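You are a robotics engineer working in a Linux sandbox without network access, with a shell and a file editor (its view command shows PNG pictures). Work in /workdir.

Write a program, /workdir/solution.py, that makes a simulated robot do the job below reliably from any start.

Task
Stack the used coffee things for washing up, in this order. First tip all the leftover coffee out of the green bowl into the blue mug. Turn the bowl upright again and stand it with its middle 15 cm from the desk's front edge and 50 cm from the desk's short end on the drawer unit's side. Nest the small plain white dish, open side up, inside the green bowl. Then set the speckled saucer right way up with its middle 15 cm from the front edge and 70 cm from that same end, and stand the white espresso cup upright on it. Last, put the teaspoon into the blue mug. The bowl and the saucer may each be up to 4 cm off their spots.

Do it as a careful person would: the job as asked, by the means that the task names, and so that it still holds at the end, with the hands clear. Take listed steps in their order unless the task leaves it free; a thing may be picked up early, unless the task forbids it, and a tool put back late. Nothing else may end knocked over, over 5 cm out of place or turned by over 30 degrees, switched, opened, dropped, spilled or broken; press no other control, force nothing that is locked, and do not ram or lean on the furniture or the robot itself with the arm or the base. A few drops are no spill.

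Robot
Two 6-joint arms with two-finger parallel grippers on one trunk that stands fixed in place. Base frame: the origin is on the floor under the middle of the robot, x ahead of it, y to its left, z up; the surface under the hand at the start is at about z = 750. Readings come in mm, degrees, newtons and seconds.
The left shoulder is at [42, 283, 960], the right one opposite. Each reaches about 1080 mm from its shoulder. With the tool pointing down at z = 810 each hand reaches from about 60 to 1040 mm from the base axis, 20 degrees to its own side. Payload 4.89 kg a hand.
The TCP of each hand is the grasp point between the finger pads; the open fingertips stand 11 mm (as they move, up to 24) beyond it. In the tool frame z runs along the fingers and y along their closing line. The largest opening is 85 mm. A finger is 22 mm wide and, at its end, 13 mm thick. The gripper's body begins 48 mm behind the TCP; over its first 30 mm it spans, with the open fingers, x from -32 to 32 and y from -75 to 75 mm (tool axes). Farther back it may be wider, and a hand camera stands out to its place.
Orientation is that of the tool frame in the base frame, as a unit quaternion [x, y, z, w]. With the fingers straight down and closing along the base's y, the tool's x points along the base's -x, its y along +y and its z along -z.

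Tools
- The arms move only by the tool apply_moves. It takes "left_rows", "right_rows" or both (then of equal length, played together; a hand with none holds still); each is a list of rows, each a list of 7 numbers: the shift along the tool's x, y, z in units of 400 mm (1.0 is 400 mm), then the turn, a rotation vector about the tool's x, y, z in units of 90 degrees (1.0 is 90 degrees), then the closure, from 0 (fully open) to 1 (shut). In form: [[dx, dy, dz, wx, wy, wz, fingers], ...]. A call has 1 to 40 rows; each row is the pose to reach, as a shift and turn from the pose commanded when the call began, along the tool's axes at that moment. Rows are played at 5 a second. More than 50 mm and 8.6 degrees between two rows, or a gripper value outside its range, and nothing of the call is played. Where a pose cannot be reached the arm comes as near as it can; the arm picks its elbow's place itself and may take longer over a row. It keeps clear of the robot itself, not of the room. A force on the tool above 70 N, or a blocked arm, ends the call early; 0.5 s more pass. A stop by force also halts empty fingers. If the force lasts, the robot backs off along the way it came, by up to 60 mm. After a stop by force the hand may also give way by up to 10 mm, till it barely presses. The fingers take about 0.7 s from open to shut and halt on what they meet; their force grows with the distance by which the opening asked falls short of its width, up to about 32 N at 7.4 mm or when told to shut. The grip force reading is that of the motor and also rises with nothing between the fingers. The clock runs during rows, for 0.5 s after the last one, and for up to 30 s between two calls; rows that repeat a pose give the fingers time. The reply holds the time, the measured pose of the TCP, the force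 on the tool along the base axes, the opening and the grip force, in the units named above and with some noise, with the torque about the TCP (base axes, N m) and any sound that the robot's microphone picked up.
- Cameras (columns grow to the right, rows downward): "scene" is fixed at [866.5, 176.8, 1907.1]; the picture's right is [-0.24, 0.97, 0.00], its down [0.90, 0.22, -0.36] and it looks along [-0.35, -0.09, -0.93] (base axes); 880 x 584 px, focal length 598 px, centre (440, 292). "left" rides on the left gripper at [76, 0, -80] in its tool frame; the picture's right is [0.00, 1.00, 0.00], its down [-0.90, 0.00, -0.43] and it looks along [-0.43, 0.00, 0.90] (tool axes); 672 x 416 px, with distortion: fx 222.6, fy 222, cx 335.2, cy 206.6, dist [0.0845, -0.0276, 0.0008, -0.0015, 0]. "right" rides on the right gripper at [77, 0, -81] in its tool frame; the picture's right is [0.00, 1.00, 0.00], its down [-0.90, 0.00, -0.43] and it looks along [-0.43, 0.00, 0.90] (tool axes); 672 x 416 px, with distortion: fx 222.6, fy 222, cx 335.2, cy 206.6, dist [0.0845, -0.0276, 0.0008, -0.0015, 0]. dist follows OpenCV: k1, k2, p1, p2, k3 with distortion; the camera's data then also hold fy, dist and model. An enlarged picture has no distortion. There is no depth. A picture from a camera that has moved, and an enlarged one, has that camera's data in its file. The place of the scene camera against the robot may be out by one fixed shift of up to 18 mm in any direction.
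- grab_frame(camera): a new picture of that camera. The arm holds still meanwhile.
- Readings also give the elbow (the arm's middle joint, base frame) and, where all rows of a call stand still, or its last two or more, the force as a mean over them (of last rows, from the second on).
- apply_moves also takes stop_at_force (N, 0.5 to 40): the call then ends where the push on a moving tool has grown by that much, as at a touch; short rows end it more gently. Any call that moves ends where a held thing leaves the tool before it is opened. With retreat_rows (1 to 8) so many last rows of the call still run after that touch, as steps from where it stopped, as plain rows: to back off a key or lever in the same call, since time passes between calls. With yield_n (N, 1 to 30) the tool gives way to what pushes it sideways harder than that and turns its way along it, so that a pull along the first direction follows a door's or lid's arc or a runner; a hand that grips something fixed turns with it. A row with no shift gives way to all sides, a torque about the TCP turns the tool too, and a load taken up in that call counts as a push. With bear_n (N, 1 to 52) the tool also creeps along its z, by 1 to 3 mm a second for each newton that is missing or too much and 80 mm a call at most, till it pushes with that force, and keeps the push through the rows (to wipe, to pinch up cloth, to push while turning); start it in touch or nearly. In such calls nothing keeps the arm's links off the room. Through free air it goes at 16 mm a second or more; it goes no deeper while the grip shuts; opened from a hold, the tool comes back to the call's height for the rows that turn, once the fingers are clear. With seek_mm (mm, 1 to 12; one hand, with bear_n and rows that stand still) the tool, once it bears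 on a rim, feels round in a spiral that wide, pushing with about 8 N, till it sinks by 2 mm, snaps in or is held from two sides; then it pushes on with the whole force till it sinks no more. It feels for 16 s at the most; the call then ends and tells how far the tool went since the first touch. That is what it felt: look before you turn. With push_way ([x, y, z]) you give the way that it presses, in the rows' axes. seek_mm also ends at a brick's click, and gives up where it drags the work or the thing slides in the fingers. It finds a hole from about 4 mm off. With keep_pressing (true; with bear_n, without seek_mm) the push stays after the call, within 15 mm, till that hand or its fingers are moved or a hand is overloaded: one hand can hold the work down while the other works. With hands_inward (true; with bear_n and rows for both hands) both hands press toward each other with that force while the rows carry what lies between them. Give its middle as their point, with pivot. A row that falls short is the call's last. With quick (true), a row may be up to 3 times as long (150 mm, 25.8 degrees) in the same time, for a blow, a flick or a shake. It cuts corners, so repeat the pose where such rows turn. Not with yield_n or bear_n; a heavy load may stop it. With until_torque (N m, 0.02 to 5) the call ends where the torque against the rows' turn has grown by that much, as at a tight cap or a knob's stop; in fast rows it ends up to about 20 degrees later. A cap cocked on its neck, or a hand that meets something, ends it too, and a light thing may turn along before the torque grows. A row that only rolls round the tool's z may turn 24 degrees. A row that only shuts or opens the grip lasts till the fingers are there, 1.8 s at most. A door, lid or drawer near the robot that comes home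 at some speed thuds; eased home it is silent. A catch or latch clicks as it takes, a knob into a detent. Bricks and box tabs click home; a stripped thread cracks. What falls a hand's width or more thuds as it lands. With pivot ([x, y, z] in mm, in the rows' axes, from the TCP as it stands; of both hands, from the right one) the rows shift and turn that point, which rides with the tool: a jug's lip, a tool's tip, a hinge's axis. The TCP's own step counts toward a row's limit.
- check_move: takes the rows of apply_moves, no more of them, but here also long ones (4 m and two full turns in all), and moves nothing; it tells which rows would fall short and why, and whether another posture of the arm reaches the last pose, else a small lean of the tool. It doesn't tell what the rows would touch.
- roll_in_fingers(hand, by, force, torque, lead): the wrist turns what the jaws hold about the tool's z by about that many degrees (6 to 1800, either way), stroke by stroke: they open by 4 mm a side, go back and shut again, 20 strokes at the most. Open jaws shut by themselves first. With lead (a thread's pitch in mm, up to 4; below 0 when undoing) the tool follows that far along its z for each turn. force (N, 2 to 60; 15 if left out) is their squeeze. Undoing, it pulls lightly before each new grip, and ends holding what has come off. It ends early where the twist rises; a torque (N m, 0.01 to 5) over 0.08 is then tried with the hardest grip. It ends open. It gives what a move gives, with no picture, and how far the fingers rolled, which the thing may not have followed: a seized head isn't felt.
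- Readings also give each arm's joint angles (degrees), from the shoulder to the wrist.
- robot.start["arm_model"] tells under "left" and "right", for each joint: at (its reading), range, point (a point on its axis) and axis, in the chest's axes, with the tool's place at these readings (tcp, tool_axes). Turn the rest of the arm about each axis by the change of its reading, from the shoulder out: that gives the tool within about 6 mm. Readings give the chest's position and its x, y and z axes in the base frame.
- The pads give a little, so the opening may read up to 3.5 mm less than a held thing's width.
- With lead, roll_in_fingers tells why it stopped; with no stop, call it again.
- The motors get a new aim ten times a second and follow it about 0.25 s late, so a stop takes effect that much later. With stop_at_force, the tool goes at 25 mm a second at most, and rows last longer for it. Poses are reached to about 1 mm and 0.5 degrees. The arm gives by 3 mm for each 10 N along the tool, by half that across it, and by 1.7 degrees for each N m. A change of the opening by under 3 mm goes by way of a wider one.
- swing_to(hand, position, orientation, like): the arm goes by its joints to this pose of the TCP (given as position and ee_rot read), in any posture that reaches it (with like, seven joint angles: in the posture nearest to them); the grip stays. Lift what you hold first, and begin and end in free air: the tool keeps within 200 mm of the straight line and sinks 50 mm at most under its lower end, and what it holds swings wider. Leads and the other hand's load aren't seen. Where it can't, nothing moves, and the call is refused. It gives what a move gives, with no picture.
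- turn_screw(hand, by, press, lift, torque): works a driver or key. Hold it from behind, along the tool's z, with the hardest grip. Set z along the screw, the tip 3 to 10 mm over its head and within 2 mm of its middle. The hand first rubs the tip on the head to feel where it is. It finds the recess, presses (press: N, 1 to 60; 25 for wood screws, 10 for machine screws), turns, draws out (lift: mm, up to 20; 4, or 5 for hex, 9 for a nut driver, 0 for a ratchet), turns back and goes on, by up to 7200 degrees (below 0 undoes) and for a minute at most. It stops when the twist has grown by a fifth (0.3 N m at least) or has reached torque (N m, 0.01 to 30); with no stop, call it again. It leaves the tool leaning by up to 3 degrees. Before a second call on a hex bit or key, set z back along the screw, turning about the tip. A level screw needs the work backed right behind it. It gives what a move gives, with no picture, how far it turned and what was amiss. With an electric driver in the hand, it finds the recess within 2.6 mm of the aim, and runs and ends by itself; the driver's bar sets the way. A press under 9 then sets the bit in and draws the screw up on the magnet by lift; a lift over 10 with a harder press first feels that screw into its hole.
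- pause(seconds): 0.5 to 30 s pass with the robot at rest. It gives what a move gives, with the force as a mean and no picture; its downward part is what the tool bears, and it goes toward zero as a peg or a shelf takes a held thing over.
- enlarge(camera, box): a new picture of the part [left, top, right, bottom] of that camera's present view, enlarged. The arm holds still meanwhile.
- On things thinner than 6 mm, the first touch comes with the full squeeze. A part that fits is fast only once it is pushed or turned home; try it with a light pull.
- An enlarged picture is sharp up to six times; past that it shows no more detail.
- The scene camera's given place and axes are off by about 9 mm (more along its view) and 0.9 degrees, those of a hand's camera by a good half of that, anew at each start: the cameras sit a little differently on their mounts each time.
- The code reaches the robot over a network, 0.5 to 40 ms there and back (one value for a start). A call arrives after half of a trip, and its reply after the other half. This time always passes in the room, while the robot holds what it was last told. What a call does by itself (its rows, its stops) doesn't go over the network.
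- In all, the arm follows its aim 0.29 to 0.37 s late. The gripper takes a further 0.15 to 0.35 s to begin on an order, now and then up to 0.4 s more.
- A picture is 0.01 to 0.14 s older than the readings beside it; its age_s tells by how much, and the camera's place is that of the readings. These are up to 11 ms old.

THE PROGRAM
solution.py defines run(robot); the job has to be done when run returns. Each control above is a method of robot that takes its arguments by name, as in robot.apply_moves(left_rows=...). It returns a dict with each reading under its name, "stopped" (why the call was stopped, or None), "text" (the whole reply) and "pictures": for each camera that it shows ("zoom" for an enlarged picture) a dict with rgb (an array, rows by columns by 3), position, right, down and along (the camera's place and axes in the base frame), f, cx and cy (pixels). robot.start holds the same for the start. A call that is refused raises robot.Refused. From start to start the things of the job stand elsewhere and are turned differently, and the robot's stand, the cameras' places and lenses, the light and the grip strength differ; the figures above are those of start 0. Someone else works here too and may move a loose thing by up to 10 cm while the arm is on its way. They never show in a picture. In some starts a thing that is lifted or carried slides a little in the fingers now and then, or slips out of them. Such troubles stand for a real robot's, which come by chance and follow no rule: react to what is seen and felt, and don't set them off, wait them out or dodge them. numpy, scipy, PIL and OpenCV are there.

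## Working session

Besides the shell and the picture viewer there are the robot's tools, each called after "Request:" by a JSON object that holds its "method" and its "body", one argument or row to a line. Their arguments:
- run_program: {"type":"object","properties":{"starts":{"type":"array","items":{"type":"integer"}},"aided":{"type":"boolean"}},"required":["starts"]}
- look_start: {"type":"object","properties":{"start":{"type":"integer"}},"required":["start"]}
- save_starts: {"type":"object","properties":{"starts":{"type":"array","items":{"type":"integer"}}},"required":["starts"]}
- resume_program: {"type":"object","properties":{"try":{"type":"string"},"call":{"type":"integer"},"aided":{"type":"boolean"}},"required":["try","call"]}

Start 0 reads:
t: 0.0
left_position: [512.7, 226.7, 1176.1]
left_ee_rot: [0.0, 1.0, 0.0, 0.0]
left_wrist_force: [-0.5, -0.7, -1.1]
left_ft_torque: [-0.03, 0.01, -0.04]
left_width: 85.2
left_finger_force: 0.0
left_joint angles: [7.3, -2.3, 0.0, 87.4, 85.1, 90.0, 7.3]
left_elbow: [43.9, 415.2, 1383.2]
right_position: [510.0, -232.5, 1162.2]
right_ee_rot: [0.0, 1.0, 0.0, 0.0]
right_wrist_force: [-0.2, -0.2, -0.2]
right_ft_torque: [0.01, -0.01, 0.02]
right_width: 85.3
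right_finger_force: 0.0
right_joint angles: [6.7, -3.1, 0.0, 90.2, 87.1, 90.0, 6.7]
right_elbow: [34.5, -415.6, 1384.1]
chest position: [0.0, 0.1, 959.8]
chest axes: [[1.0, -0.0002, 0.0], [0.0002, 1.0, 0.0], [0.0, 0.0, 1.0]]
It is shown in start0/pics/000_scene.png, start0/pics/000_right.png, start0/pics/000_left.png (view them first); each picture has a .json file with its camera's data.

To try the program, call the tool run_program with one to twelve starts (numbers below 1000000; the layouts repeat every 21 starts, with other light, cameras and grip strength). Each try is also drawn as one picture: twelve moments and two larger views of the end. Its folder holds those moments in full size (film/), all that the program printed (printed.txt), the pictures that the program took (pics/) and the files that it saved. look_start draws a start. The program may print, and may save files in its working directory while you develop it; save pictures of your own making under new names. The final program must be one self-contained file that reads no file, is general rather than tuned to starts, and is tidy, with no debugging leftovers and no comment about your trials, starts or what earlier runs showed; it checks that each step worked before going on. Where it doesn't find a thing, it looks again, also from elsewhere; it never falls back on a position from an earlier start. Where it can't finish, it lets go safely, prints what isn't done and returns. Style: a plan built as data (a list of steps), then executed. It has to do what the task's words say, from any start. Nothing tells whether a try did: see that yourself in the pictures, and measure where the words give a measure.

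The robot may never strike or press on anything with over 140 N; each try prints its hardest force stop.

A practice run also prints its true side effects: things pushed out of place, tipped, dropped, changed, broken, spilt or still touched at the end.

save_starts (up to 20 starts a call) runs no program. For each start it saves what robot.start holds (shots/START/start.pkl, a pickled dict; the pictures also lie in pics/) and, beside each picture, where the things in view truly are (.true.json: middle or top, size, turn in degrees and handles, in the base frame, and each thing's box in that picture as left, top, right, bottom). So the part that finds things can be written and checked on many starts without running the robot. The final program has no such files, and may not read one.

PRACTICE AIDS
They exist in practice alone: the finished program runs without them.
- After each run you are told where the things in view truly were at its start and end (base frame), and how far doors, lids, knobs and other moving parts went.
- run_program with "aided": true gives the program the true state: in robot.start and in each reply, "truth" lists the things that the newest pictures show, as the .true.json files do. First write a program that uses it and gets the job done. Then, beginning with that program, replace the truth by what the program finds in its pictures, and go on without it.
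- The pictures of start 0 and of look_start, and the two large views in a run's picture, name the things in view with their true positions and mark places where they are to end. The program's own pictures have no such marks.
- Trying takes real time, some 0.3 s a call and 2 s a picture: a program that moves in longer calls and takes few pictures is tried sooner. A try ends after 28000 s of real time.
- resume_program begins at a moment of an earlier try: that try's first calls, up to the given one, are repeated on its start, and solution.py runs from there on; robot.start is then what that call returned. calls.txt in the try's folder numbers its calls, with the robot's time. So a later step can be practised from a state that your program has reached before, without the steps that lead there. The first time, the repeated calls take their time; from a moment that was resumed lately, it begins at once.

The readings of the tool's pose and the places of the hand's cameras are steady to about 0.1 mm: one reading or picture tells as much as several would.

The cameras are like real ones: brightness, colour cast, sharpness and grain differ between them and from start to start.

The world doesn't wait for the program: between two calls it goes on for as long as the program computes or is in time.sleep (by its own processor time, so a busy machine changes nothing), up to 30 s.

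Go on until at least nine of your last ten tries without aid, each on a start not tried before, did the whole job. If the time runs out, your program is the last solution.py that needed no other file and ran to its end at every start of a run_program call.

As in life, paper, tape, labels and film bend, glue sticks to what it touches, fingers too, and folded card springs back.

```bash
cd /workdir; ls -laR . | head -50; nproc; free -g; python3 -c "import numpy, scipy, cv2, PIL; print(numpy.__version__, scipy.__version__, cv2.__version__, PIL.__version__)"; python3 --version; cat start0/pics/*.json
```

```text
.:
total 16
drwxr-xr-x  4 agent agent 4096 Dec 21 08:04 .
drwxr-xr-x 22 root  root  4096 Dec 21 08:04 ..
drwxr-xr-x  2 agent agent 4096 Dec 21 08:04 pics
drwxr-xr-x  3 agent agent 4096 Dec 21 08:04 start0

./pics:
total 8
drwxr-xr-x 2 agent agent 4096 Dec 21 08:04 .
drwxr-xr-x 4 agent agent 4096 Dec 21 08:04 ..

./start0:
total 12
drwxr-xr-x 3 agent agent 4096 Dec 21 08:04 .
drwxr-xr-x 4 agent agent 4096 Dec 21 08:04 ..
drwxr-xr-x 2 agent agent 4096 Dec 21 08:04 pics

./start0/pics:
total 1580
drwxr-xr-x 2 agent agent   4096 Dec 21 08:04 .
drwxr-xr-x 3 agent agent   4096 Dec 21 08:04 ..
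-rw-r--r-- 1 agent agent    274 Jan  1  1970 000_left.json
-rw-r--r-- 1 agent agent 349435 Jan  1  1970 000_left.png
-rw-r--r-- 1 agent agent    275 Jan  1  1970 000_right.json
-rw-r--r-- 1 agent agent 399123 Jan  1  1970 000_right.png
-rw-r--r-- 1 agent agent    196 Jan  1  1970 000_scene.json
-rw-r--r-- 1 agent agent 840851 Jan  1  1970 000_scene.png
2
               total        used        free      shared  buff/cache   available
Mem:               3           0           3           0           0           3
Swap:              0           0           0
2.3.5 1.16.1 4.12.0 12.3.0
Python 3.13.15
{"position": [437.4, 225.6, 1257.1], "right": [0.0005, 1.0, -0.0002], "down": [0.9027, -0.0004, 0.4303], "along": [0.4303, -0.0004, -0.9027], "f": 222.6, "cx": 335.2, "cy": 206.6, "fy": 222.0, "dist": [0.0845, -0.0276, 0.0008, -0.0015, 0], "model": "radial", "age_s": 0.041}{"position": [432.9, -233.1, 1243.8], "right": [0.0004, 1.0, -0.0002], "down": [0.9025, -0.0002, 0.4307], "along": [0.4307, -0.0004, -0.9025], "f": 222.6, "cx": 335.2, "cy": 206.6, "fy": 222.0, "dist": [0.0845, -0.0276, 0.0008, -0.0015, 0], "model": "radial", "age_s": 0.034}{"position": [866.5, 176.8, 1907.1], "right": [-0.2379, 0.9713, 0.0], "down": [0.9048, 0.2217, -0.3636], "along": [-0.3531, -0.0865, -0.9316], "f": 598.1, "cx": 440.0, "cy": 292.0, "age_s": 0.033}
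```

View /workdir/start0/pics/000_scene.png

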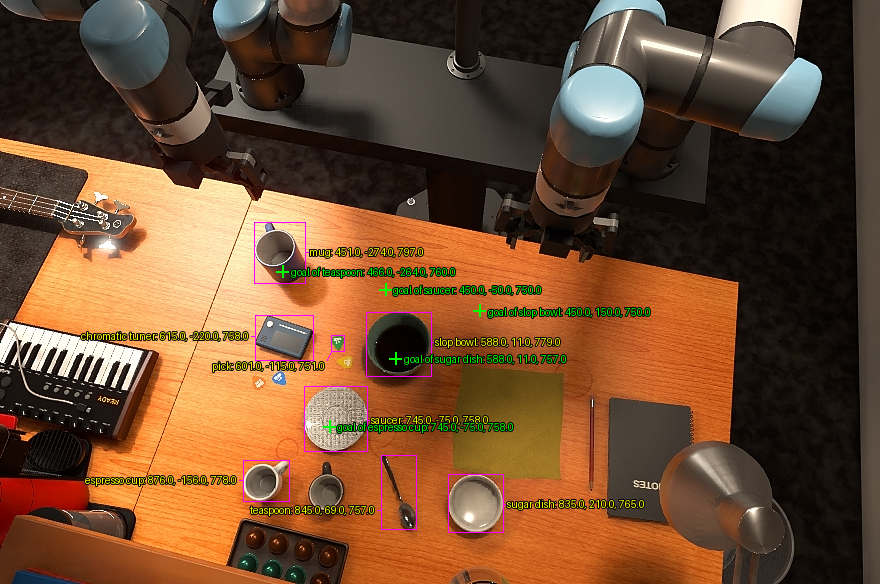

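View /workdir/start0/pics/000_right.png

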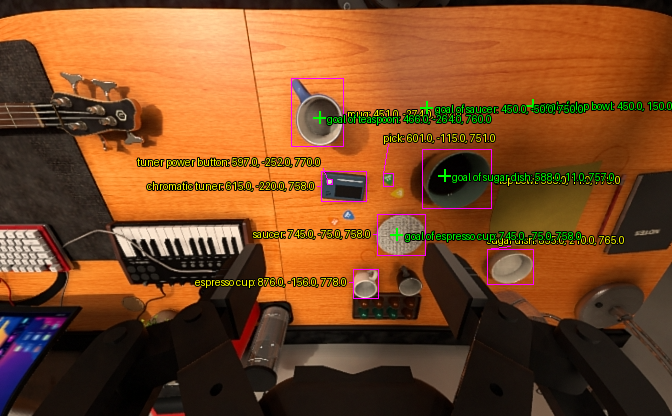

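View /workdir/start0/pics/000_left.png

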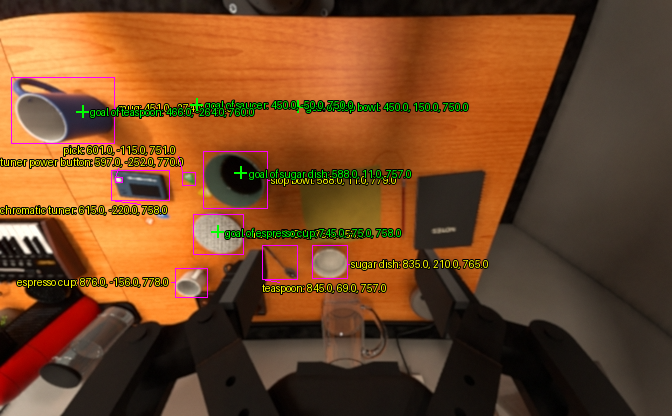

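Request:
{"method": "save_starts", "body": {
  "starts": [0,1,2,3,4,5,6,7,8,9,10,11,12,13,14,15,16,17,18,19]
}}

```text
shots/0: start.pkl, pics/000_scene.true.json, pics/000_right.true.json, pics/000_left.true.json
shots/1: start.pkl, pics/000_scene.true.json, pics/000_right.true.json, pics/000_left.true.json
shots/2: start.pkl, pics/000_scene.true.json, pics/000_right.true.json, pics/000_left.true.json
shots/3: start.pkl, pics/000_scene.true.json, pics/000_right.true.json, pics/000_left.true.json
shots/4: start.pkl, pics/000_scene.true.json, pics/000_right.true.json, pics/000_left.true.json
shots/5: start.pkl, pics/000_scene.true.json, pics/000_right.true.json, pics/000_left.true.json
shots/6: start.pkl, pics/000_scene.true.json, pics/000_right.true.json, pics/000_left.true.json
shots/7: start.pkl, pics/000_scene.true.json, pics/000_right.true.json, pics/000_left.true.json
shots/8: start.pkl, pics/000_scene.true.json, pics/000_right.true.json, pics/000_left.true.json
shots/9: start.pkl, pics/000_scene.true.json, pics/000_right.true.json, pics/000_left.true.json
shots/10: start.pkl, pics/000_scene.true.json, pics/000_right.true.json, pics/000_left.true.json
shots/11: start.pkl, pics/000_scene.true.json, pics/000_right.true.json, pics/000_left.true.json
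shots/12: start.pkl, pics/000_scene.true.json, pics/000_right.true.json, pics/000_left.true.json
shots/13: start.pkl, pics/000_scene.true.json, pics/000_right.true.json, pics/000_left.true.json
shots/14: start.pkl, pics/000_scene.true.json, pics/000_right.true.json, pics/000_left.true.json
shots/15: start.pkl, pics/000_scene.true.json, pics/000_right.true.json, pics/000_left.true.json
shots/16: start.pkl, pics/000_scene.true.json, pics/000_right.true.json, pics/000_left.true.json
shots/17: start.pkl, pics/000_scene.true.json, pics/000_right.true.json, pics/000_left.true.json
shots/18: start.pkl, pics/000_scene.true.json, pics/000_right.true.json, pics/000_left.true.json
shots/19: start.pkl, pics/000_scene.true.json, pics/000_right.true.json, pics/000_left.true.json
```

```bash
cd /workdir; ls -R shots | head -40; cat shots/0/pics/*scene*.true.json
```

```text
shots:
0
1
10
11
12
13
14
15
16
17
18
19
2
3
4
5
6
7
8
9

shots/0:
pics
start.pkl

shots/0/pics:
000_left.json
000_left.png
000_left.true.json
000_right.json
000_right.png
000_right.true.json
000_scene.json
000_scene.png
000_scene.true.json

shots/1:
pics
start.pkl
{"time_s": 0.0, "things": [{"name": "slop bowl", "centre": [588.0, 11.0, 779.0], "size": [122.0, 119.0, 58.0], "yaw": 116.0, "tilt": 0, "foot_top_z": [750.0, 808.0], "box": [366, 312, 431, 376]}, {"name": "mug", "centre": [451.0, -274.0, 797.0], "size": [116.0, 78.0, 95.0], "yaw": -145.0, "tilt": 0, "foot_top_z": [750.0, 845.0], "handles": [[408.0, -305.0, 805.0]], "box": [254, 222, 305, 283]}, {"name": "side desk top", "top": [500.0, 100.0, 750.0], "size": [960.0, 340.0], "yaw": -90.0}, {"name": "sugar dish", "centre": [835.0, 210.0, 765.0], "size": [96.0, 94.0, 31.0], "yaw": -90.0, "tilt": 0, "foot_top_z": [750.0, 781.0], "box": [448, 474, 503, 532]},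 {"name": "saucer", "centre": [745.0, -75.0, 758.0], "size": [120.0, 118.0, 16.0], "yaw": -90.0, "tilt": 0, "foot_top_z": [750.0, 766.0], "box": [304, 386, 367, 451]}, {"name": "espresso cup", "centre": [876.0, -156.0, 778.0], "size": [84.0, 60.0, 56.0], "yaw": 146.0, "tilt": 0, "foot_top_z": [750.0, 806.0], "handles": [[844.0, -134.0, 787.0]], "box": [243, 460, 289, 501]}, {"name": "teaspoon", "centre": [845.0, 69.0, 757.0], "size": [140.0, 29.0, 14.0], "yaw": 37.0, "tilt": 0, "foot_top_z": [750.0, 764.0], "handles": [[830.0, 57.0, 757.0]], "box": [381, 455, 416, 529]}, {"name": "tuner power button", "centre": [597.0, -252.0, 770.0], "handles": [[597.0, -252.0, 771.0]], "moves": "slides", "axis": [0.0, 0.0, -1.0], "now": -0.0, "shut_open": [0.0, 2.0]}, {"name": "chromatic tuner", "centre": [615.0, -220.0, 758.0], "size": [100.0, 64.0, 17.0], "yaw": -96.0, "tilt": 0, "foot_top_z": [750.0, 767.0], "box": [255, 315, 313, 360]}, {"name": "pick", "centre": [601.0, -115.0, 751.0], "size": [26.0, 31.0, 2.0], "yaw": 112.0, "tilt": 0, "foot_top_z": [750.0, 751.0], "box": [331, 335, 344, 351]}]}
```

Request:
{"method": "save_starts", "body": {
  "starts": [20,21,22,23,24,25,26,27,28,29,30,31,32,33,34,35,36,37,38,39]
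}}

```text
shots/20: start.pkl, pics/000_scene.true.json, pics/000_right.true.json, pics/000_left.true.json
shots/21: start.pkl, pics/000_scene.true.json, pics/000_right.true.json, pics/000_left.true.json
shots/22: start.pkl, pics/000_scene.true.json, pics/000_right.true.json, pics/000_left.true.json
shots/23: start.pkl, pics/000_scene.true.json, pics/000_right.true.json, pics/000_left.true.json
shots/24: start.pkl, pics/000_scene.true.json, pics/000_right.true.json, pics/000_left.true.json
shots/25: start.pkl, pics/000_scene.true.json, pics/000_right.true.json, pics/000_left.true.json
shots/26: start.pkl, pics/000_scene.true.json, pics/000_right.true.json, pics/000_left.true.json
shots/27: start.pkl, pics/000_scene.true.json, pics/000_right.true.json, pics/000_left.true.json
shots/28: start.pkl, pics/000_scene.true.json, pics/000_right.true.json, pics/000_left.true.json
shots/29: start.pkl, pics/000_scene.true.json, pics/000_right.true.json, pics/000_left.true.json
shots/30: start.pkl, pics/000_scene.true.json, pics/000_right.true.json, pics/000_left.true.json
shots/31: start.pkl, pics/000_scene.true.json, pics/000_right.true.json, pics/000_left.true.json
shots/32: start.pkl, pics/000_scene.true.json, pics/000_right.true.json, pics/000_left.true.json
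shots/33: start.pkl, pics/000_scene.true.json, pics/000_right.true.json, pics/000_left.true.json
shots/34: start.pkl, pics/000_scene.true.json, pics/000_right.true.json, pics/000_left.true.json
shots/35: start.pkl, pics/000_scene.true.json, pics/000_right.true.json, pics/000_left.true.json
shots/36: start.pkl, pics/000_scene.true.json, pics/000_right.true.json, pics/000_left.true.json
shots/37: start.pkl, pics/000_scene.true.json, pics/000_right.true.json, pics/000_left.true.json
shots/38: start.pkl, pics/000_scene.true.json, pics/000_right.true.json, pics/000_left.true.json
shots/39: start.pkl, pics/000_scene.true.json, pics/000_right.true.json, pics/000_left.true.json
```

```bash
cd /workdir; cat > show_true.py <<'E'
import json,sys,pickle
for s in map(int,sys.argv[1:]):
    d={}
    for c in ['scene','left','right']:
        for t in json.load(open(f'shots/{s}/pics/000_{c}.true.json'))['things']: d.setdefault(t['name'],t)
    st=pickle.load(open(f'shots/{s}/start.pkl','rb'))
    print('==',s,st['left_position'],st['right_position'],st['chest position'] if 'chest position' in st else '', st['pictures']['scene']['position'])
    for n,t in d.items():
        if n in('tuner power button',): continue
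        print('  ',n,t.get('centre',t.get('top')),t.get('size'),t.get('yaw'),t.get('tilt'),t.get('foot_top_z'),t.get('handles',''))
E
python3 show_true.py $(seq 0 19); python3 -c "
import pickle
st=pickle.load(open('shots/0/start.pkl','rb'))
for k,v in st.items():
    if k!='pictures': print(k,repr(v))
print({k:{a:(b if a!='rgb' else b.shape) for a,b in v.items()} for k,v in st['pictures'].items()})
"
```

```text
== 0 [512.7, 226.7, 1176.1] [510.0, -232.5, 1162.2] [0.0, 0.1, 959.8] [ 866.5  176.8 1907.1]
   slop bowl [588.0, 11.0, 779.0] [122.0, 119.0, 58.0] 116.0 0 [750.0, 808.0] 
   mug [451.0, -274.0, 797.0] [116.0, 78.0, 95.0] -145.0 0 [750.0, 845.0] [[408.0, -305.0, 805.0]]
   side desk top [500.0, 100.0, 750.0] [960.0, 340.0] -90.0 None None 
   sugar dish [835.0, 210.0, 765.0] [96.0, 94.0, 31.0] -90.0 0 [750.0, 781.0] 
   saucer [745.0, -75.0, 758.0] [120.0, 118.0, 16.0] -90.0 0 [750.0, 766.0] 
   espresso cup [876.0, -156.0, 778.0] [84.0, 60.0, 56.0] 146.0 0 [750.0, 806.0] [[844.0, -134.0, 787.0]]
   teaspoon [845.0, 69.0, 757.0] [140.0, 29.0, 14.0] 37.0 0 [750.0, 764.0] [[830.0, 57.0, 757.0]]
   chromatic tuner [615.0, -220.0, 758.0] [100.0, 64.0, 17.0] -96.0 0 [750.0, 767.0] 
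   pick [601.0, -115.0, 751.0] [26.0, 31.0, 2.0] 112.0 0 [750.0, 751.0] 
== 1 [450.0, 150.0, 1216.6] [494.6, -263.9, 1153.6] [-0.0, 0.0, 960.2] [ 918.6   33.  1908.7]
   slop bowl [644.0, -42.0, 779.0] [122.0, 119.0, 58.0] 165.0 0 [750.0, 808.0] 
   mug [451.0, -266.0, 797.0] [116.0, 78.0, 95.0] 41.0 0 [750.0, 845.0] [[492.0, -231.0, 805.0]]
   side desk top [550.0, 50.0, 750.0] [960.0, 340.0] -90.0 None None 
   sugar dish [885.0, 161.0, 765.0] [96.0, 94.0, 31.0] -90.0 0 [750.0, 781.0] 
   saucer [795.0, -125.0, 758.0] [120.0, 118.0, 16.0] -90.0 0 [750.0, 766.0] 
   espresso cup [910.0, -200.0, 778.0] [84.0, 60.0, 56.0] -130.0 0 [750.0, 806.0] [[885.0, -229.0, 787.0]]
   teaspoon [880.0, 24.0, 757.0] [140.0, 29.0, 14.0] -162.0 0 [750.0, 764.0] [[898.0, 30.0, 757.0]]
   chromatic tuner [665.0, -270.0, 758.0] [100.0, 64.0, 17.0] -96.0 0 [750.0, 767.0] 
   pick [651.0, -164.0, 751.0] [26.0, 31.0, 2.0] 112.0 0 [750.0, 751.0] 
== 2 [466.0, 88.3, 1166.4] [637.0, -367.2, 1122.1] [0.0, -0.1, 960.1] [ 713.5   51.6 1950.1]
   slop bowl [699.0, -46.0, 779.0] [122.0, 119.0, 58.0] 100.0 0 [750.0, 808.0] 
   mug [477.0, -385.0, 797.0] [116.0, 78.0, 95.0] -129.0 0 [750.0, 845.0] [[443.0, -426.0, 805.0]]
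   side desk top [600.0, 50.0, 750.0] [960.0, 340.0] -90.0 None None 
   sugar dish [935.0, 160.0, 765.0] [96.0, 94.0, 31.0] -90.0 0 [750.0, 781.0] 
   saucer [845.0, -125.0, 758.0] [120.0, 118.0, 16.0] -90.0 0 [750.0, 766.0] 
   espresso cup [968.0, -202.0, 778.0] [84.0, 60.0, 56.0] 168.0 0 [750.0, 806.0] [[931.0, -194.0, 787.0]]
   teaspoon [930.0, -7.0, 757.0] [140.0, 29.0, 14.0] -172.0 0 [750.0, 764.0] [[949.0, -4.0, 757.0]]
   chromatic tuner [715.0, -270.0, 758.0] [100.0, 64.0, 17.0] -96.0 0 [750.0, 767.0] 
   pick [809.0, -296.0, 750.0] [26.0, 31.0, 1.0] -36.0 0 [750.0, 751.0] 
   bass c piano key [840.0, -529.0, 777.0] None None None None [[819.0, -531.0, 782.0]]
   bass d piano key [840.0, -549.0, 777.0] None None None None [[819.0, -549.0, 782.0]]
   bass c sharp piano key [860.0, -538.0, 781.0] None None None None [[852.0, -538.0, 790.0]]
== 3 [514.9, 221.5, 1196.0] [527.2, -273.6, 1179.7] [0.1, 0.1, 959.9] [ 670.1  218.  1979.5]
   slop bowl [646.0, 4.0, 779.0] [122.0, 119.0, 58.0] -175.0 0 [750.0, 808.0] 
   mug [436.0, -328.0, 797.0] [116.0, 78.0, 95.0] -24.0 0 [750.0, 845.0] [[485.0, -351.0, 805.0]]
   side desk top [550.0, 100.0, 750.0] [960.0, 340.0] -90.0 None None 
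   sugar dish [956.0, 96.0, 765.0] [96.0, 94.0, 31.0] -176.0 0 [750.0, 781.0] 
   saucer [795.0, -75.0, 758.0] [120.0, 118.0, 16.0] -90.0 0 [750.0, 766.0] 
   espresso cup [910.0, -150.0, 778.0] [84.0, 60.0, 56.0] -130.0 0 [750.0, 806.0] [[885.0, -180.0, 787.0]]
   teaspoon [828.0, 69.0, 757.0] [140.0, 29.0, 14.0] 42.0 0 [750.0, 764.0] [[814.0, 56.0, 757.0]]
   chromatic tuner [665.0, -220.0, 758.0] [100.0, 64.0, 17.0] -96.0 0 [750.0, 767.0] 
== 4 [505.0, 243.0, 1160.5] [496.9, -259.4, 1203.7] [0.0, 0.0, 959.9] [ 304.    45.1 1925.3]
   slop bowl [670.0, 55.0, 779.0] [122.0, 119.0, 58.0] -90.0 0 [750.0, 808.0] 
   mug [490.0, -270.0, 797.0] [116.0, 78.0, 95.0] -75.0 0 [750.0, 845.0] [[504.0, -322.0, 805.0]]
   side desk top [550.0, 100.0, 750.0] [960.0, 340.0] -90.0 None None 
   sugar dish [885.0, 210.0, 765.0] [96.0, 94.0, 31.0] -90.0 0 [750.0, 781.0] 
   saucer [795.0, -75.0, 758.0] [120.0, 118.0, 16.0] -90.0 0 [750.0, 766.0] 
   espresso cup [910.0, -150.0, 778.0] [84.0, 60.0, 56.0] -130.0 0 [750.0, 806.0] [[885.0, -180.0, 787.0]]
   teaspoon [916.0, 49.0, 757.0] [140.0, 29.0, 14.0] 168.0 0 [750.0, 764.0] [[935.0, 45.0, 757.0]]
== 5 [542.4, 141.4, 1129.5] [472.1, -302.4, 1224.6] [0.0, 0.1, 960.1] [ 948.8  140.7 1922.6]
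   slop bowl [670.0, 5.0, 779.0] [122.0, 119.0, 58.0] -90.0 0 [750.0, 808.0] 
   mug [565.0, -358.0, 797.0] [116.0, 78.0, 95.0] -90.0 0 [750.0, 845.0] [[565.0, -412.0, 805.0]]
   side desk top [550.0, 50.0, 750.0] [960.0, 340.0] -90.0 None None 
   sugar dish [885.0, 161.0, 765.0] [96.0, 94.0, 31.0] -90.0 0 [750.0, 781.0] 
   saucer [795.0, -125.0, 758.0] [120.0, 118.0, 16.0] -90.0 0 [750.0, 766.0] 
   espresso cup [910.0, -200.0, 778.0] [84.0, 60.0, 56.0] -130.0 0 [750.0, 806.0] [[885.0, -229.0, 787.0]]
   teaspoon [871.0, 21.0, 757.0] [140.0, 29.0, 14.0] -160.0 0 [750.0, 764.0] [[889.0, 28.0, 757.0]]
   cleaning cloth [728.0, 193.0, 751.0] None None None None 
== 6 [467.0, 81.7, 1160.3] [573.6, -400.9, 1128.5] [-0.1, -0.1, 959.9] [ 634.5 -170.2 1981. ]
   slop bowl [620.0, 5.0, 779.0] [122.0, 119.0, 58.0] -90.0 0 [750.0, 808.0] 
   mug [429.0, -382.0, 797.0] [116.0, 78.0, 95.0] 23.0 0 [750.0, 845.0] [[479.0, -361.0, 805.0]]
   side desk top [500.0, 50.0, 750.0] [960.0, 340.0] -90.0 None None 
   sugar dish [1008.0, 29.0, 765.0] [96.0, 94.0, 31.0] 169.0 0 [750.0, 781.0] 
   saucer [745.0, -125.0, 758.0] [120.0, 118.0, 16.0] -90.0 0 [750.0, 766.0] 
   espresso cup [860.0, -200.0, 778.0] [84.0, 60.0, 56.0] -130.0 0 [750.0, 806.0] [[835.0, -230.0, 787.0]]
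   teaspoon [781.0, 3.0, 757.0] [140.0, 29.0, 14.0] -19.0 0 [750.0, 764.0] [[763.0, 9.0, 757.0]]
   chromatic tuner [615.0, -270.0, 758.0] [100.0, 64.0, 17.0] -96.0 0 [750.0, 767.0] 
   coffee machine power button [909.0, -592.0, 994.0] None None None None [[909.0, -592.0, 996.0]]
   bass c piano key [740.0, -529.0, 777.0] None None None None [[719.0, -531.0, 782.0]]
   pick [709.0, -296.0, 750.0] [26.0, 31.0, 1.0] -36.0 0 [750.0, 751.0] 
   bass d piano key [740.0, -549.0, 777.0] None None None None [[719.0, -549.0, 782.0]]
   bass c sharp piano key [760.0, -538.0, 781.0] None None None None [[752.0, -538.0, 790.0]]
   bass e piano key [741.0, -570.0, 777.0] None None None None [[719.0, -568.0, 782.0]]
== 7 [491.1, 270.4, 1160.3] [457.3, -126.0, 1183.7] [-0.1, 0.1, 960.0] [ 353.   169.7 1938.5]
   slop bowl [620.0, 105.0, 779.0] [122.0, 119.0, 58.0] -90.0 0 [750.0, 808.0] 
   mug [441.0, -174.0, 797.0] [116.0, 78.0, 95.0] -7.0 0 [750.0, 845.0] [[494.0, -181.0, 805.0]]
   side desk top [500.0, 150.0, 750.0] [960.0, 340.0] -90.0 None None 
   sugar dish [835.0, 261.0, 765.0] [96.0, 94.0, 31.0] -90.0 0 [750.0, 781.0] 
   saucer [745.0, -25.0, 758.0] [120.0, 118.0, 16.0] -90.0 0 [750.0, 766.0] 
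   espresso cup [887.0, -105.0, 778.0] [84.0, 60.0, 56.0] 26.0 0 [750.0, 806.0] [[921.0, -88.0, 787.0]]
   teaspoon [849.0, 102.0, 757.0] [140.0, 29.0, 14.0] 153.0 0 [750.0, 764.0] [[866.0, 93.0, 757.0]]
== 8 [580.3, 208.9, 1143.8] [500.1, -253.3, 1220.2] [0.0, 0.0, 960.1] [ 8.7010e+02 -1.2000e+00  1.9296e+03]
   slop bowl [620.0, 105.0, 779.0] [122.0, 119.0, 58.0] -90.0 0 [750.0, 808.0] 
   mug [386.0, -265.0, 797.0] [116.0, 78.0, 95.0] -112.0 0 [750.0, 845.0] [[367.0, -315.0, 805.0]]
   side desk top [500.0, 150.0, 750.0] [960.0, 340.0] -90.0 None None 
   sugar dish [835.0, 260.0, 765.0] [96.0, 94.0, 31.0] -90.0 0 [750.0, 781.0] 
   saucer [745.0, -25.0, 758.0] [120.0, 118.0, 16.0] -90.0 0 [750.0, 766.0] 
   espresso cup [860.0, -100.0, 778.0] [84.0, 60.0, 56.0] -130.0 0 [750.0, 806.0] [[835.0, -130.0, 787.0]]
   teaspoon [893.0, 139.0, 757.0] [140.0, 29.0, 14.0] -134.0 0 [750.0, 764.0] [[907.0, 153.0, 757.0]]
   cleaning cloth [678.0, 293.0, 751.0] None None None None 
== 9 [517.6, 215.2, 1195.5] [622.4, -290.7, 1139.5] [0.1, -0.1, 960.1] [ 460.   -79.4 1927.2]
   slop bowl [670.0, 105.0, 779.0] [122.0, 119.0, 58.0] -90.0 0 [750.0, 808.0] 
   mug [489.0, -188.0, 797.0] [116.0, 78.0, 95.0] 71.0 0 [750.0, 845.0] [[506.0, -138.0, 805.0]]
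   side desk top [550.0, 150.0, 750.0] [960.0, 340.0] -90.0 None None 
   sugar dish [885.0, 260.0, 765.0] [96.0, 94.0, 31.0] -90.0 0 [750.0, 781.0] 
   saucer [795.0, -25.0, 758.0] [120.0, 118.0, 16.0] -90.0 0 [750.0, 766.0] 
   espresso cup [918.0, -117.0, 778.0] [84.0, 60.0, 56.0] -79.0 0 [750.0, 806.0] [[925.0, -155.0, 787.0]]
   teaspoon [817.0, 86.0, 757.0] [140.0, 29.0, 14.0] -167.0 0 [750.0, 764.0] [[836.0, 90.0, 757.0]]
   chromatic tuner [665.0, -170.0, 758.0] [100.0, 64.0, 17.0] -96.0 0 [750.0, 767.0] 
   coffee machine power button [959.0, -492.0, 994.0] None None None None [[959.0, -492.0, 996.0]]
   bass c piano key [790.0, -429.0, 777.0] None None None None [[769.0, -431.0, 782.0]]
   pick [759.0, -196.0, 750.0] [26.0, 31.0, 1.0] -36.0 0 [750.0, 751.0] 
   bass d piano key [791.0, -449.0, 777.0] None None None None [[769.0, -449.0, 782.0]]
   bass c sharp piano key [810.0, -438.0, 781.0] None None None None [[802.0, -438.0, 790.0]]
   brew button [961.0, -526.0, 994.0] None None None None [[961.0, -526.0, 996.0]]
== 10 [482.0, 286.2, 1131.2] [445.7, -162.5, 1225.9] [-0.0, -0.0, 959.8] [ 578.8   55.8 1974.3]
   slop bowl [670.0, 105.0, 779.0] [122.0, 119.0, 58.0] -90.0 0 [750.0, 808.0] 
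   mug [453.0, -155.0, 797.0] [116.0, 78.0, 95.0] -69.0 0 [750.0, 845.0] [[472.0, -205.0, 805.0]]
   side desk top [550.0, 150.0, 750.0] [960.0, 340.0] -90.0 None None 
   sugar dish [885.0, 261.0, 765.0] [96.0, 94.0, 31.0] -90.0 0 [750.0, 781.0] 
   saucer [795.0, -25.0, 758.0] [120.0, 118.0, 16.0] -90.0 0 [750.0, 766.0] 
   espresso cup [910.0, -100.0, 778.0] [84.0, 60.0, 56.0] -130.0 0 [750.0, 806.0] [[885.0, -129.0, 787.0]]
   teaspoon [889.0, 87.0, 757.0] [140.0, 29.0, 14.0] -14.0 0 [750.0, 764.0] [[870.0, 92.0, 757.0]]
== 11 [547.2, 121.5, 1129.4] [477.1, -294.3, 1200.6] [0.1, -0.1, 960.0] [ 824.8  -50.3 1961.4]
   slop bowl [690.0, -12.0, 779.0] [122.0, 119.0, 58.0] -98.0 0 [750.0, 808.0] 
   mug [725.0, -410.0, 797.0] [116.0, 78.0, 95.0] 178.0 0 [750.0, 845.0] [[672.0, -409.0, 805.0]]
   side desk top [600.0, 50.0, 750.0] [960.0, 340.0] -90.0 None None 
   sugar dish [935.0, 161.0, 765.0] [96.0, 94.0, 31.0] -90.0 0 [750.0, 781.0] 
   saucer [845.0, -125.0, 758.0] [120.0, 118.0, 16.0] -90.0 0 [750.0, 766.0] 
   espresso cup [960.0, -200.0, 778.0] [84.0, 60.0, 56.0] -130.0 0 [750.0, 806.0] [[935.0, -229.0, 787.0]]
   teaspoon [907.0, 12.0, 757.0] [140.0, 29.0, 14.0] 26.0 0 [750.0, 764.0] [[890.0, 3.0, 757.0]]
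   cleaning cloth [778.0, 193.0, 751.0] None None None None 
== 12 [535.3, 165.9, 1149.8] [586.1, -347.2, 1120.3] [-0.1, 0.2, 960.0] [ 703.5   45.2 1931.8]
   slop bowl [653.0, 30.0, 779.0] [122.0, 119.0, 58.0] 179.0 0 [750.0, 808.0] 
   mug [420.0, -272.0, 797.0] [116.0, 78.0, 95.0] 165.0 0 [750.0, 845.0] [[368.0, -259.0, 805.0]]
   side desk top [550.0, 100.0, 750.0] [960.0, 340.0] -90.0 None None 
   sugar dish [885.0, 210.0, 765.0] [96.0, 94.0, 31.0] -90.0 0 [750.0, 781.0] 
   saucer [795.0, -75.0, 758.0] [120.0, 118.0, 16.0] -90.0 0 [750.0, 766.0] 
   espresso cup [910.0, -150.0, 778.0] [84.0, 60.0, 56.0] -130.0 0 [750.0, 806.0] [[885.0, -180.0, 787.0]]
   teaspoon [883.0, 83.0, 757.0] [140.0, 29.0, 14.0] -24.0 0 [750.0, 764.0] [[865.0, 91.0, 757.0]]
   chromatic tuner [665.0, -220.0, 758.0] [100.0, 64.0, 17.0] -96.0 0 [750.0, 767.0] 
   bass c piano key [790.0, -479.0, 777.0] None None None None [[769.0, -481.0, 782.0]]
   pick [759.0, -246.0, 750.0] [26.0, 31.0, 1.0] -36.0 0 [750.0, 751.0] 
   bass d piano key [790.0, -499.0, 777.0] None None None None [[769.0, -499.0, 782.0]]
   bass c sharp piano key [810.0, -488.0, 781.0] None None None None [[802.0, -488.0, 790.0]]
   bass e piano key [791.0, -520.0, 777.0] None None None None [[769.0, -518.0, 782.0]]
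   bass d sharp piano key [811.0, -510.0, 781.0] None None None None [[802.0, -510.0, 790.0]]
== 13 [454.2, 136.9, 1207.2] [516.4, -352.4, 1202.2] [-0.2, 0.2, 959.9] [ 692.6  -53.2 1960.6]
   slop bowl [598.0, 2.0, 779.0] [122.0, 119.0, 58.0] 1.0 0 [750.0, 808.0] 
   mug [499.0, -280.0, 797.0] [116.0, 78.0, 95.0] -94.0 0 [750.0, 845.0] [[495.0, -333.0, 805.0]]
   side desk top [500.0, 50.0, 750.0] [960.0, 340.0] -90.0 None None 
   sugar dish [835.0, 161.0, 765.0] [96.0, 94.0, 31.0] -90.0 0 [750.0, 781.0] 
   saucer [745.0, -125.0, 758.0] [120.0, 118.0, 16.0] -90.0 0 [750.0, 766.0] 
   espresso cup [860.0, -200.0, 778.0] [84.0, 60.0, 56.0] -130.0 0 [750.0, 806.0] [[835.0, -229.0, 787.0]]
   teaspoon [826.0, 12.0, 757.0] [140.0, 29.0, 14.0] 157.0 0 [750.0, 764.0] [[844.0, 5.0, 757.0]]
== 14 [521.4, 206.0, 1180.7] [520.4, -208.8, 1162.9] [-0.1, -0.2, 960.0] [ 436.7    3.  1940.5]
   slop bowl [670.0, 105.0, 779.0] [122.0, 119.0, 58.0] -90.0 0 [750.0, 808.0] 
   mug [405.0, -208.0, 797.0] [116.0, 78.0, 95.0] -9.0 0 [750.0, 845.0] [[458.0, -216.0, 805.0]]
   side desk top [550.0, 150.0, 750.0] [960.0, 340.0] -90.0 None None 
   sugar dish [885.0, 260.0, 765.0] [96.0, 94.0, 31.0] -90.0 0 [750.0, 781.0] 
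   saucer [795.0, -25.0, 758.0] [120.0, 118.0, 16.0] -90.0 0 [750.0, 766.0] 
   espresso cup [910.0, -100.0, 778.0] [84.0, 60.0, 56.0] -130.0 0 [750.0, 806.0] [[885.0, -130.0, 787.0]]
   teaspoon [887.0, 85.0, 757.0] [140.0, 29.0, 14.0] -177.0 0 [750.0, 764.0] [[906.0, 86.0, 757.0]]
   chromatic tuner [665.0, -170.0, 758.0] [100.0, 64.0, 17.0] -96.0 0 [750.0, 767.0] 
== 15 [569.0, 190.7, 1120.7] [517.8, -214.8, 1165.3] [0.1, 0.0, 959.7] [ 507.6  -54.6 1938.4]
   slop bowl [620.0, 55.0, 779.0] [122.0, 119.0, 58.0] -90.0 0 [750.0, 808.0] 
   mug [425.0, -248.0, 797.0] [116.0, 78.0, 95.0] -137.0 0 [750.0, 845.0] [[386.0, -285.0, 805.0]]
   side desk top [500.0, 100.0, 750.0] [960.0, 340.0] -90.0 None None 
   sugar dish [835.0, 210.0, 765.0] [96.0, 94.0, 31.0] -90.0 0 [750.0, 781.0] 
   saucer [745.0, -75.0, 758.0] [120.0, 118.0, 16.0] -90.0 0 [750.0, 766.0] 
   espresso cup [860.0, -150.0, 778.0] [84.0, 60.0, 56.0] -130.0 0 [750.0, 806.0] [[835.0, -180.0, 787.0]]
   teaspoon [835.0, 115.0, 757.0] [140.0, 29.0, 14.0] 4.0 0 [750.0, 764.0] [[816.0, 113.0, 757.0]]
   cleaning cloth [678.0, 243.0, 751.0] None None None None 
   chromatic tuner [615.0, -220.0, 758.0] [100.0, 64.0, 17.0] -96.0 0 [750.0, 767.0] 
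   pick [601.0, -115.0, 751.0] [26.0, 31.0, 2.0] 112.0 0 [750.0, 751.0] 
   pencil [680.0, 400.0, 754.0] [172.0, 8.0, 8.0] 7.0 0 [750.0, 758.0] 
== 16 [454.2, 136.8, 1215.0] [611.6, -367.7, 1149.7] [0.0, -0.1, 960.0] [ 777.1  -29.3 1945.7]
   slop bowl [595.0, -36.0, 779.0] [122.0, 119.0, 58.0] -165.0 0 [750.0, 808.0] 
   mug [372.0, -374.0, 797.0] [116.0, 78.0, 95.0] 67.0 0 [750.0, 845.0] [[392.0, -324.0, 805.0]]
   side desk top [500.0, 50.0, 750.0] [960.0, 340.0] -90.0 None None 
   sugar dish [835.0, 160.0, 765.0] [96.0, 94.0, 31.0] -90.0 0 [750.0, 781.0] 
   saucer [745.0, -125.0, 758.0] [120.0, 118.0, 16.0] -90.0 0 [750.0, 766.0] 
   espresso cup [860.0, -200.0, 778.0] [84.0, 60.0, 56.0] -130.0 0 [750.0, 806.0] [[835.0, -230.0, 787.0]]
   teaspoon [844.0, 1.0, 757.0] [140.0, 29.0, 14.0] -179.0 0 [750.0, 764.0] [[863.0, 1.0, 757.0]]
   chromatic tuner [615.0, -270.0, 758.0] [100.0, 64.0, 17.0] -96.0 0 [750.0, 767.0] 
   coffee machine power button [909.0, -592.0, 994.0] None None None None [[909.0, -592.0, 996.0]]
   pick [709.0, -296.0, 750.0] [26.0, 31.0, 1.0] -36.0 0 [750.0, 751.0] 
   brew button [911.0, -626.0, 994.0] None None None None [[911.0, -626.0, 996.0]]
   bass c piano key [740.0, -529.0, 777.0] None None None None [[719.0, -531.0, 782.0]]
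   bass c sharp piano key [760.0, -538.0, 781.0] None None None None [[752.0, -538.0, 790.0]]
   bass d piano key [740.0, -549.0, 777.0] None None None None [[719.0, -549.0, 782.0]]
== 17 [444.4, 164.8, 1225.3] [498.9, -255.3, 1193.9] [-0.1, 0.0, 960.0] [ 431.8   22.3 1971.5]
   slop bowl [670.0, 5.0, 779.0] [122.0, 119.0, 58.0] -90.0 0 [750.0, 808.0] 
   mug [405.0, -294.0, 797.0] [116.0, 78.0, 95.0] 29.0 0 [750.0, 845.0] [[451.0, -268.0, 805.0]]
   side desk top [550.0, 50.0, 750.0] [960.0, 340.0] -90.0 None None 
   sugar dish [998.0, 37.0, 765.0] [96.0, 94.0, 31.0] -22.0 0 [750.0, 781.0] 
   saucer [795.0, -125.0, 758.0] [120.0, 118.0, 16.0] -90.0 0 [750.0, 766.0] 
   espresso cup [944.0, -214.0, 778.0] [84.0, 60.0, 56.0] -78.0 0 [750.0, 806.0] [[952.0, -252.0, 787.0]]
   teaspoon [800.0, -10.0, 757.0] [140.0, 29.0, 14.0] -28.0 0 [750.0, 764.0] [[783.0, -1.0, 757.0]]
== 18 [462.5, 104.9, 1202.2] [597.7, -257.5, 1161.5] [-0.1, -0.0, 960.0] [ 743.4  393.5 1968.2]
   slop bowl [588.0, 36.0, 779.0] [122.0, 119.0, 58.0] -169.0 0 [750.0, 808.0] 
   mug [490.0, -331.0, 797.0] [116.0, 78.0, 95.0] 143.0 0 [750.0, 845.0] [[446.0, -300.0, 805.0]]
   side desk top [500.0, 100.0, 750.0] [960.0, 340.0] -90.0 None None 
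   sugar dish [1028.0, 89.0, 765.0] [96.0, 94.0, 31.0] 104.0 0 [750.0, 781.0] 
   saucer [745.0, -75.0, 758.0] [120.0, 118.0, 16.0] -90.0 0 [750.0, 766.0] 
   espresso cup [860.0, -150.0, 778.0] [84.0, 60.0, 56.0] -130.0 0 [750.0, 806.0] [[835.0, -180.0, 787.0]]
   teaspoon [750.0, 40.0, 757.0] [140.0, 29.0, 14.0] -28.0 0 [750.0, 764.0] [[733.0, 49.0, 757.0]]
   chromatic tuner [615.0, -220.0, 758.0] [100.0, 64.0, 17.0] -96.0 0 [750.0, 767.0] 
   pick [696.0, -204.0, 750.0] [26.0, 31.0, 1.0] 147.0 0 [750.0, 751.0] 
== 19 [523.8, 199.9, 1182.4] [508.1, -236.6, 1210.8] [-0.0, 0.0, 959.9] [ 731.1   69.9 1967. ]
   slop bowl [689.0, -19.0, 779.0] [122.0, 119.0, 58.0] -105.0 0 [750.0, 808.0] 
   mug [509.0, -253.0, 797.0] [116.0, 78.0, 95.0] 114.0 0 [750.0, 845.0] [[486.0, -204.0, 805.0]]
   side desk top [600.0, 50.0, 750.0] [960.0, 340.0] -90.0 None None 
   sugar dish [935.0, 160.0, 765.0] [96.0, 94.0, 31.0] -90.0 0 [750.0, 781.0] 
   saucer [845.0, -125.0, 758.0] [120.0, 118.0, 16.0] -90.0 0 [750.0, 766.0] 
   espresso cup [960.0, -200.0, 778.0] [84.0, 60.0, 56.0] -130.0 0 [750.0, 806.0] [[935.0, -230.0, 787.0]]
   teaspoon [903.0, 23.0, 757.0] [140.0, 29.0, 14.0] -133.0 0 [750.0, 764.0] [[916.0, 37.0, 757.0]]
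stopped None
text 't: 0.0\nleft_position: [512.7, 226.7, 1176.1]\nleft_ee_rot: [0.0, 1.0, 0.0, 0.0]\nleft_wrist_force: [-0.5, -0.7, -1.1]\nleft_ft_torque: [-0.03, 0.01, -0.04]\nleft_width: 85.2\nleft_finger_force: 0.0\nleft_joint angles: [7.3, -2.3, 0.0, 87.4, 85.1, 90.0, 7.3]\nleft_elbow: [43.9, 415.2, 1383.2]\nright_position: [510.0, -232.5, 1162.2]\nright_ee_rot: [0.0, 1.0, 0.0, 0.0]\nright_wrist_force: [-0.2, -0.2, -0.2]\nright_ft_torque: [0.01, -0.01, 0.02]\nright_width: 85.3\nright_finger_force: 0.0\nright_joint angles: [6.7, -3.1, 0.0, 90.2, 87.1, 90.0, 6.7]\nright_elbow: [34.5, -415.6, 1384.1]\nchest position: [0.0, 0.1, 959.8]\nchest axes: [[1.0, -0.0002, 0.0], [0.0002, 1.0, 0.0], [0.0, 0.0, 1.0]]'
t 0.0
left_position [512.7, 226.7, 1176.1]
left_ee_rot [0.0, 1.0, 0.0, 0.0]
left_wrist_force [-0.5, -0.7, -1.1]
left_ft_torque [-0.03, 0.01, -0.04]
left_width 85.2
left_finger_force 0.0
left_joint angles [7.3, -2.3, 0.0, 87.4, 85.1, 90.0, 7.3]
left_elbow [43.9, 415.2, 1383.2]
right_position [510.0, -232.5, 1162.2]
right_ee_rot [0.0, 1.0, 0.0, 0.0]
right_wrist_force [-0.2, -0.2, -0.2]
right_ft_torque [0.01, -0.01, 0.02]
right_width 85.3
right_finger_force 0.0
right_joint angles [6.7, -3.1, 0.0, 90.2, 87.1, 90.0, 6.7]
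right_elbow [34.5, -415.6, 1384.1]
chest position [0.0, 0.1, 959.8]
chest axes [[1.0, -0.0002, 0.0], [0.0002, 1.0, 0.0], [0.0, 0.0, 1.0]]
arm_model {'left': {'at': [7.33, -2.28, 0.0, 87.36, 85.08, 90.0, 7.31], 'range': [[-170.0, 170.0], [-95.0, 112.0], [0.0, 0.0], [2.0, 164.0], [-66.0, 273.0], [-170.0, 170.0], [-175.0, 175.0]], 'point': [[60.0, 420.0, 0.0], [42.4, 283.1, 0.0], [42.4, 283.1, 0.0], [42.3, 415.2, 424.7], [429.7, 365.4, 458.3], [413.5, 239.4, 458.3], [512.7, 226.7, 358.3]], 'axis': [[0.0, 0.0, -1.0], [0.1275, 0.9918, 0.0], [0.0, 0.0, 0.0], [0.1275, 0.9918, 0.0], [-0.1275, -0.9918, 0.0], [0.9918, -0.1275, 0.0], [0.0001, 0.0001, 1.0]], 'slides': [False, False, False, False, False, False, False], 'tcp': [512.7, 226.7, 216.2], 'tool_axes': [[-1.0, 0.0003, 0.0001], [0.0002, 1.0, -0.0001], [-0.0001, -0.0001, -1.0]]}, 'right': {'at': [6.66, -3.07, 0.0, 90.16, 87.1, 90.0, 6.66], 'range': [[-170.0, 170.0], [-95.0, 112.0], [0.0, 0.0], [2.0, 164.0], [-66.0, 273.0], [-170.0, 170.0], [-175.0, 175.0]], 'point': [[60.0, -420.0, 0.0], [44.0, -282.9, 0.0], [44.0, -282.9, 0.0], [36.6, -415.7, 424.4], [425.4, -370.3, 444.3], [410.7, -244.2, 444.3], [510.1, -232.6, 344.3]], 'axis': [[0.0, 0.0, 1.0], [-0.1159, 0.9933, 0.0], [0.0, 0.0, 0.0], [-0.1159, 0.9933, 0.0], [0.1159, -0.9933, 0.0], [-0.9933, -0.1159, -0.0001], [0.0001, 0.0001, -1.0]], 'slides': [False, False, False, False, False, False, False], 'tcp': [510.1, -232.5, 202.2], 'tool_axes': [[-1.0, 0.0001, -0.0001], [0.0001, 1.0, 0.0001], [0.0001, 0.0001, -1.0]]}}
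{'scene': {'position': array([ 866.5,  176.8, 1907.1]), 'right': array([-0.2379,  0.9713,  0.    ]), 'down': array([ 0.9048,  0.2217, -0.3636]), 'along': array([-0.3531, -0.0865, -0.9316]), 'f': 598.1, 'cx': 440.0, 'cy': 292.0, 'age_s': 0.033, 'rgb': (584, 880, 3)}, 'right': {'position': array([ 432.9, -233.1, 1243.8]), 'right': array([ 4.e-04,  1.e+00, -2.e-04]), 'down': array([ 9.025e-01, -2.000e-04,  4.307e-01]), 'along': array([ 4.307e-01, -4.000e-04, -9.025e-01]), 'f': 222.6, 'cx': 335.2, 'cy': 206.6, 'fy': 222.0, 'dist': array([ 0.0845, -0.0276,  0.0008, -0.0015,  0.    ]), 'model': 'radial', 'age_s': 0.034, 'rgb': (416, 672, 3)}, 'left': {'position': array([ 437.4,  225.6, 1257.1]), 'right': array([ 5.e-04,  1.e+00, -2.e-04]), 'down': array([ 9.027e-01, -4.000e-04,  4.303e-01]), 'along': array([ 4.303e-01, -4.000e-04, -9.027e-01]), 'f': 222.6, 'cx': 335.2, 'cy': 206.6, 'fy': 222.0, 'dist': array([ 0.0845, -0.0276,  0.0008, -0.0015,  0.    ]), 'model': 'radial', 'age_s': 0.041, 'rgb': (416, 672, 3)}}
```

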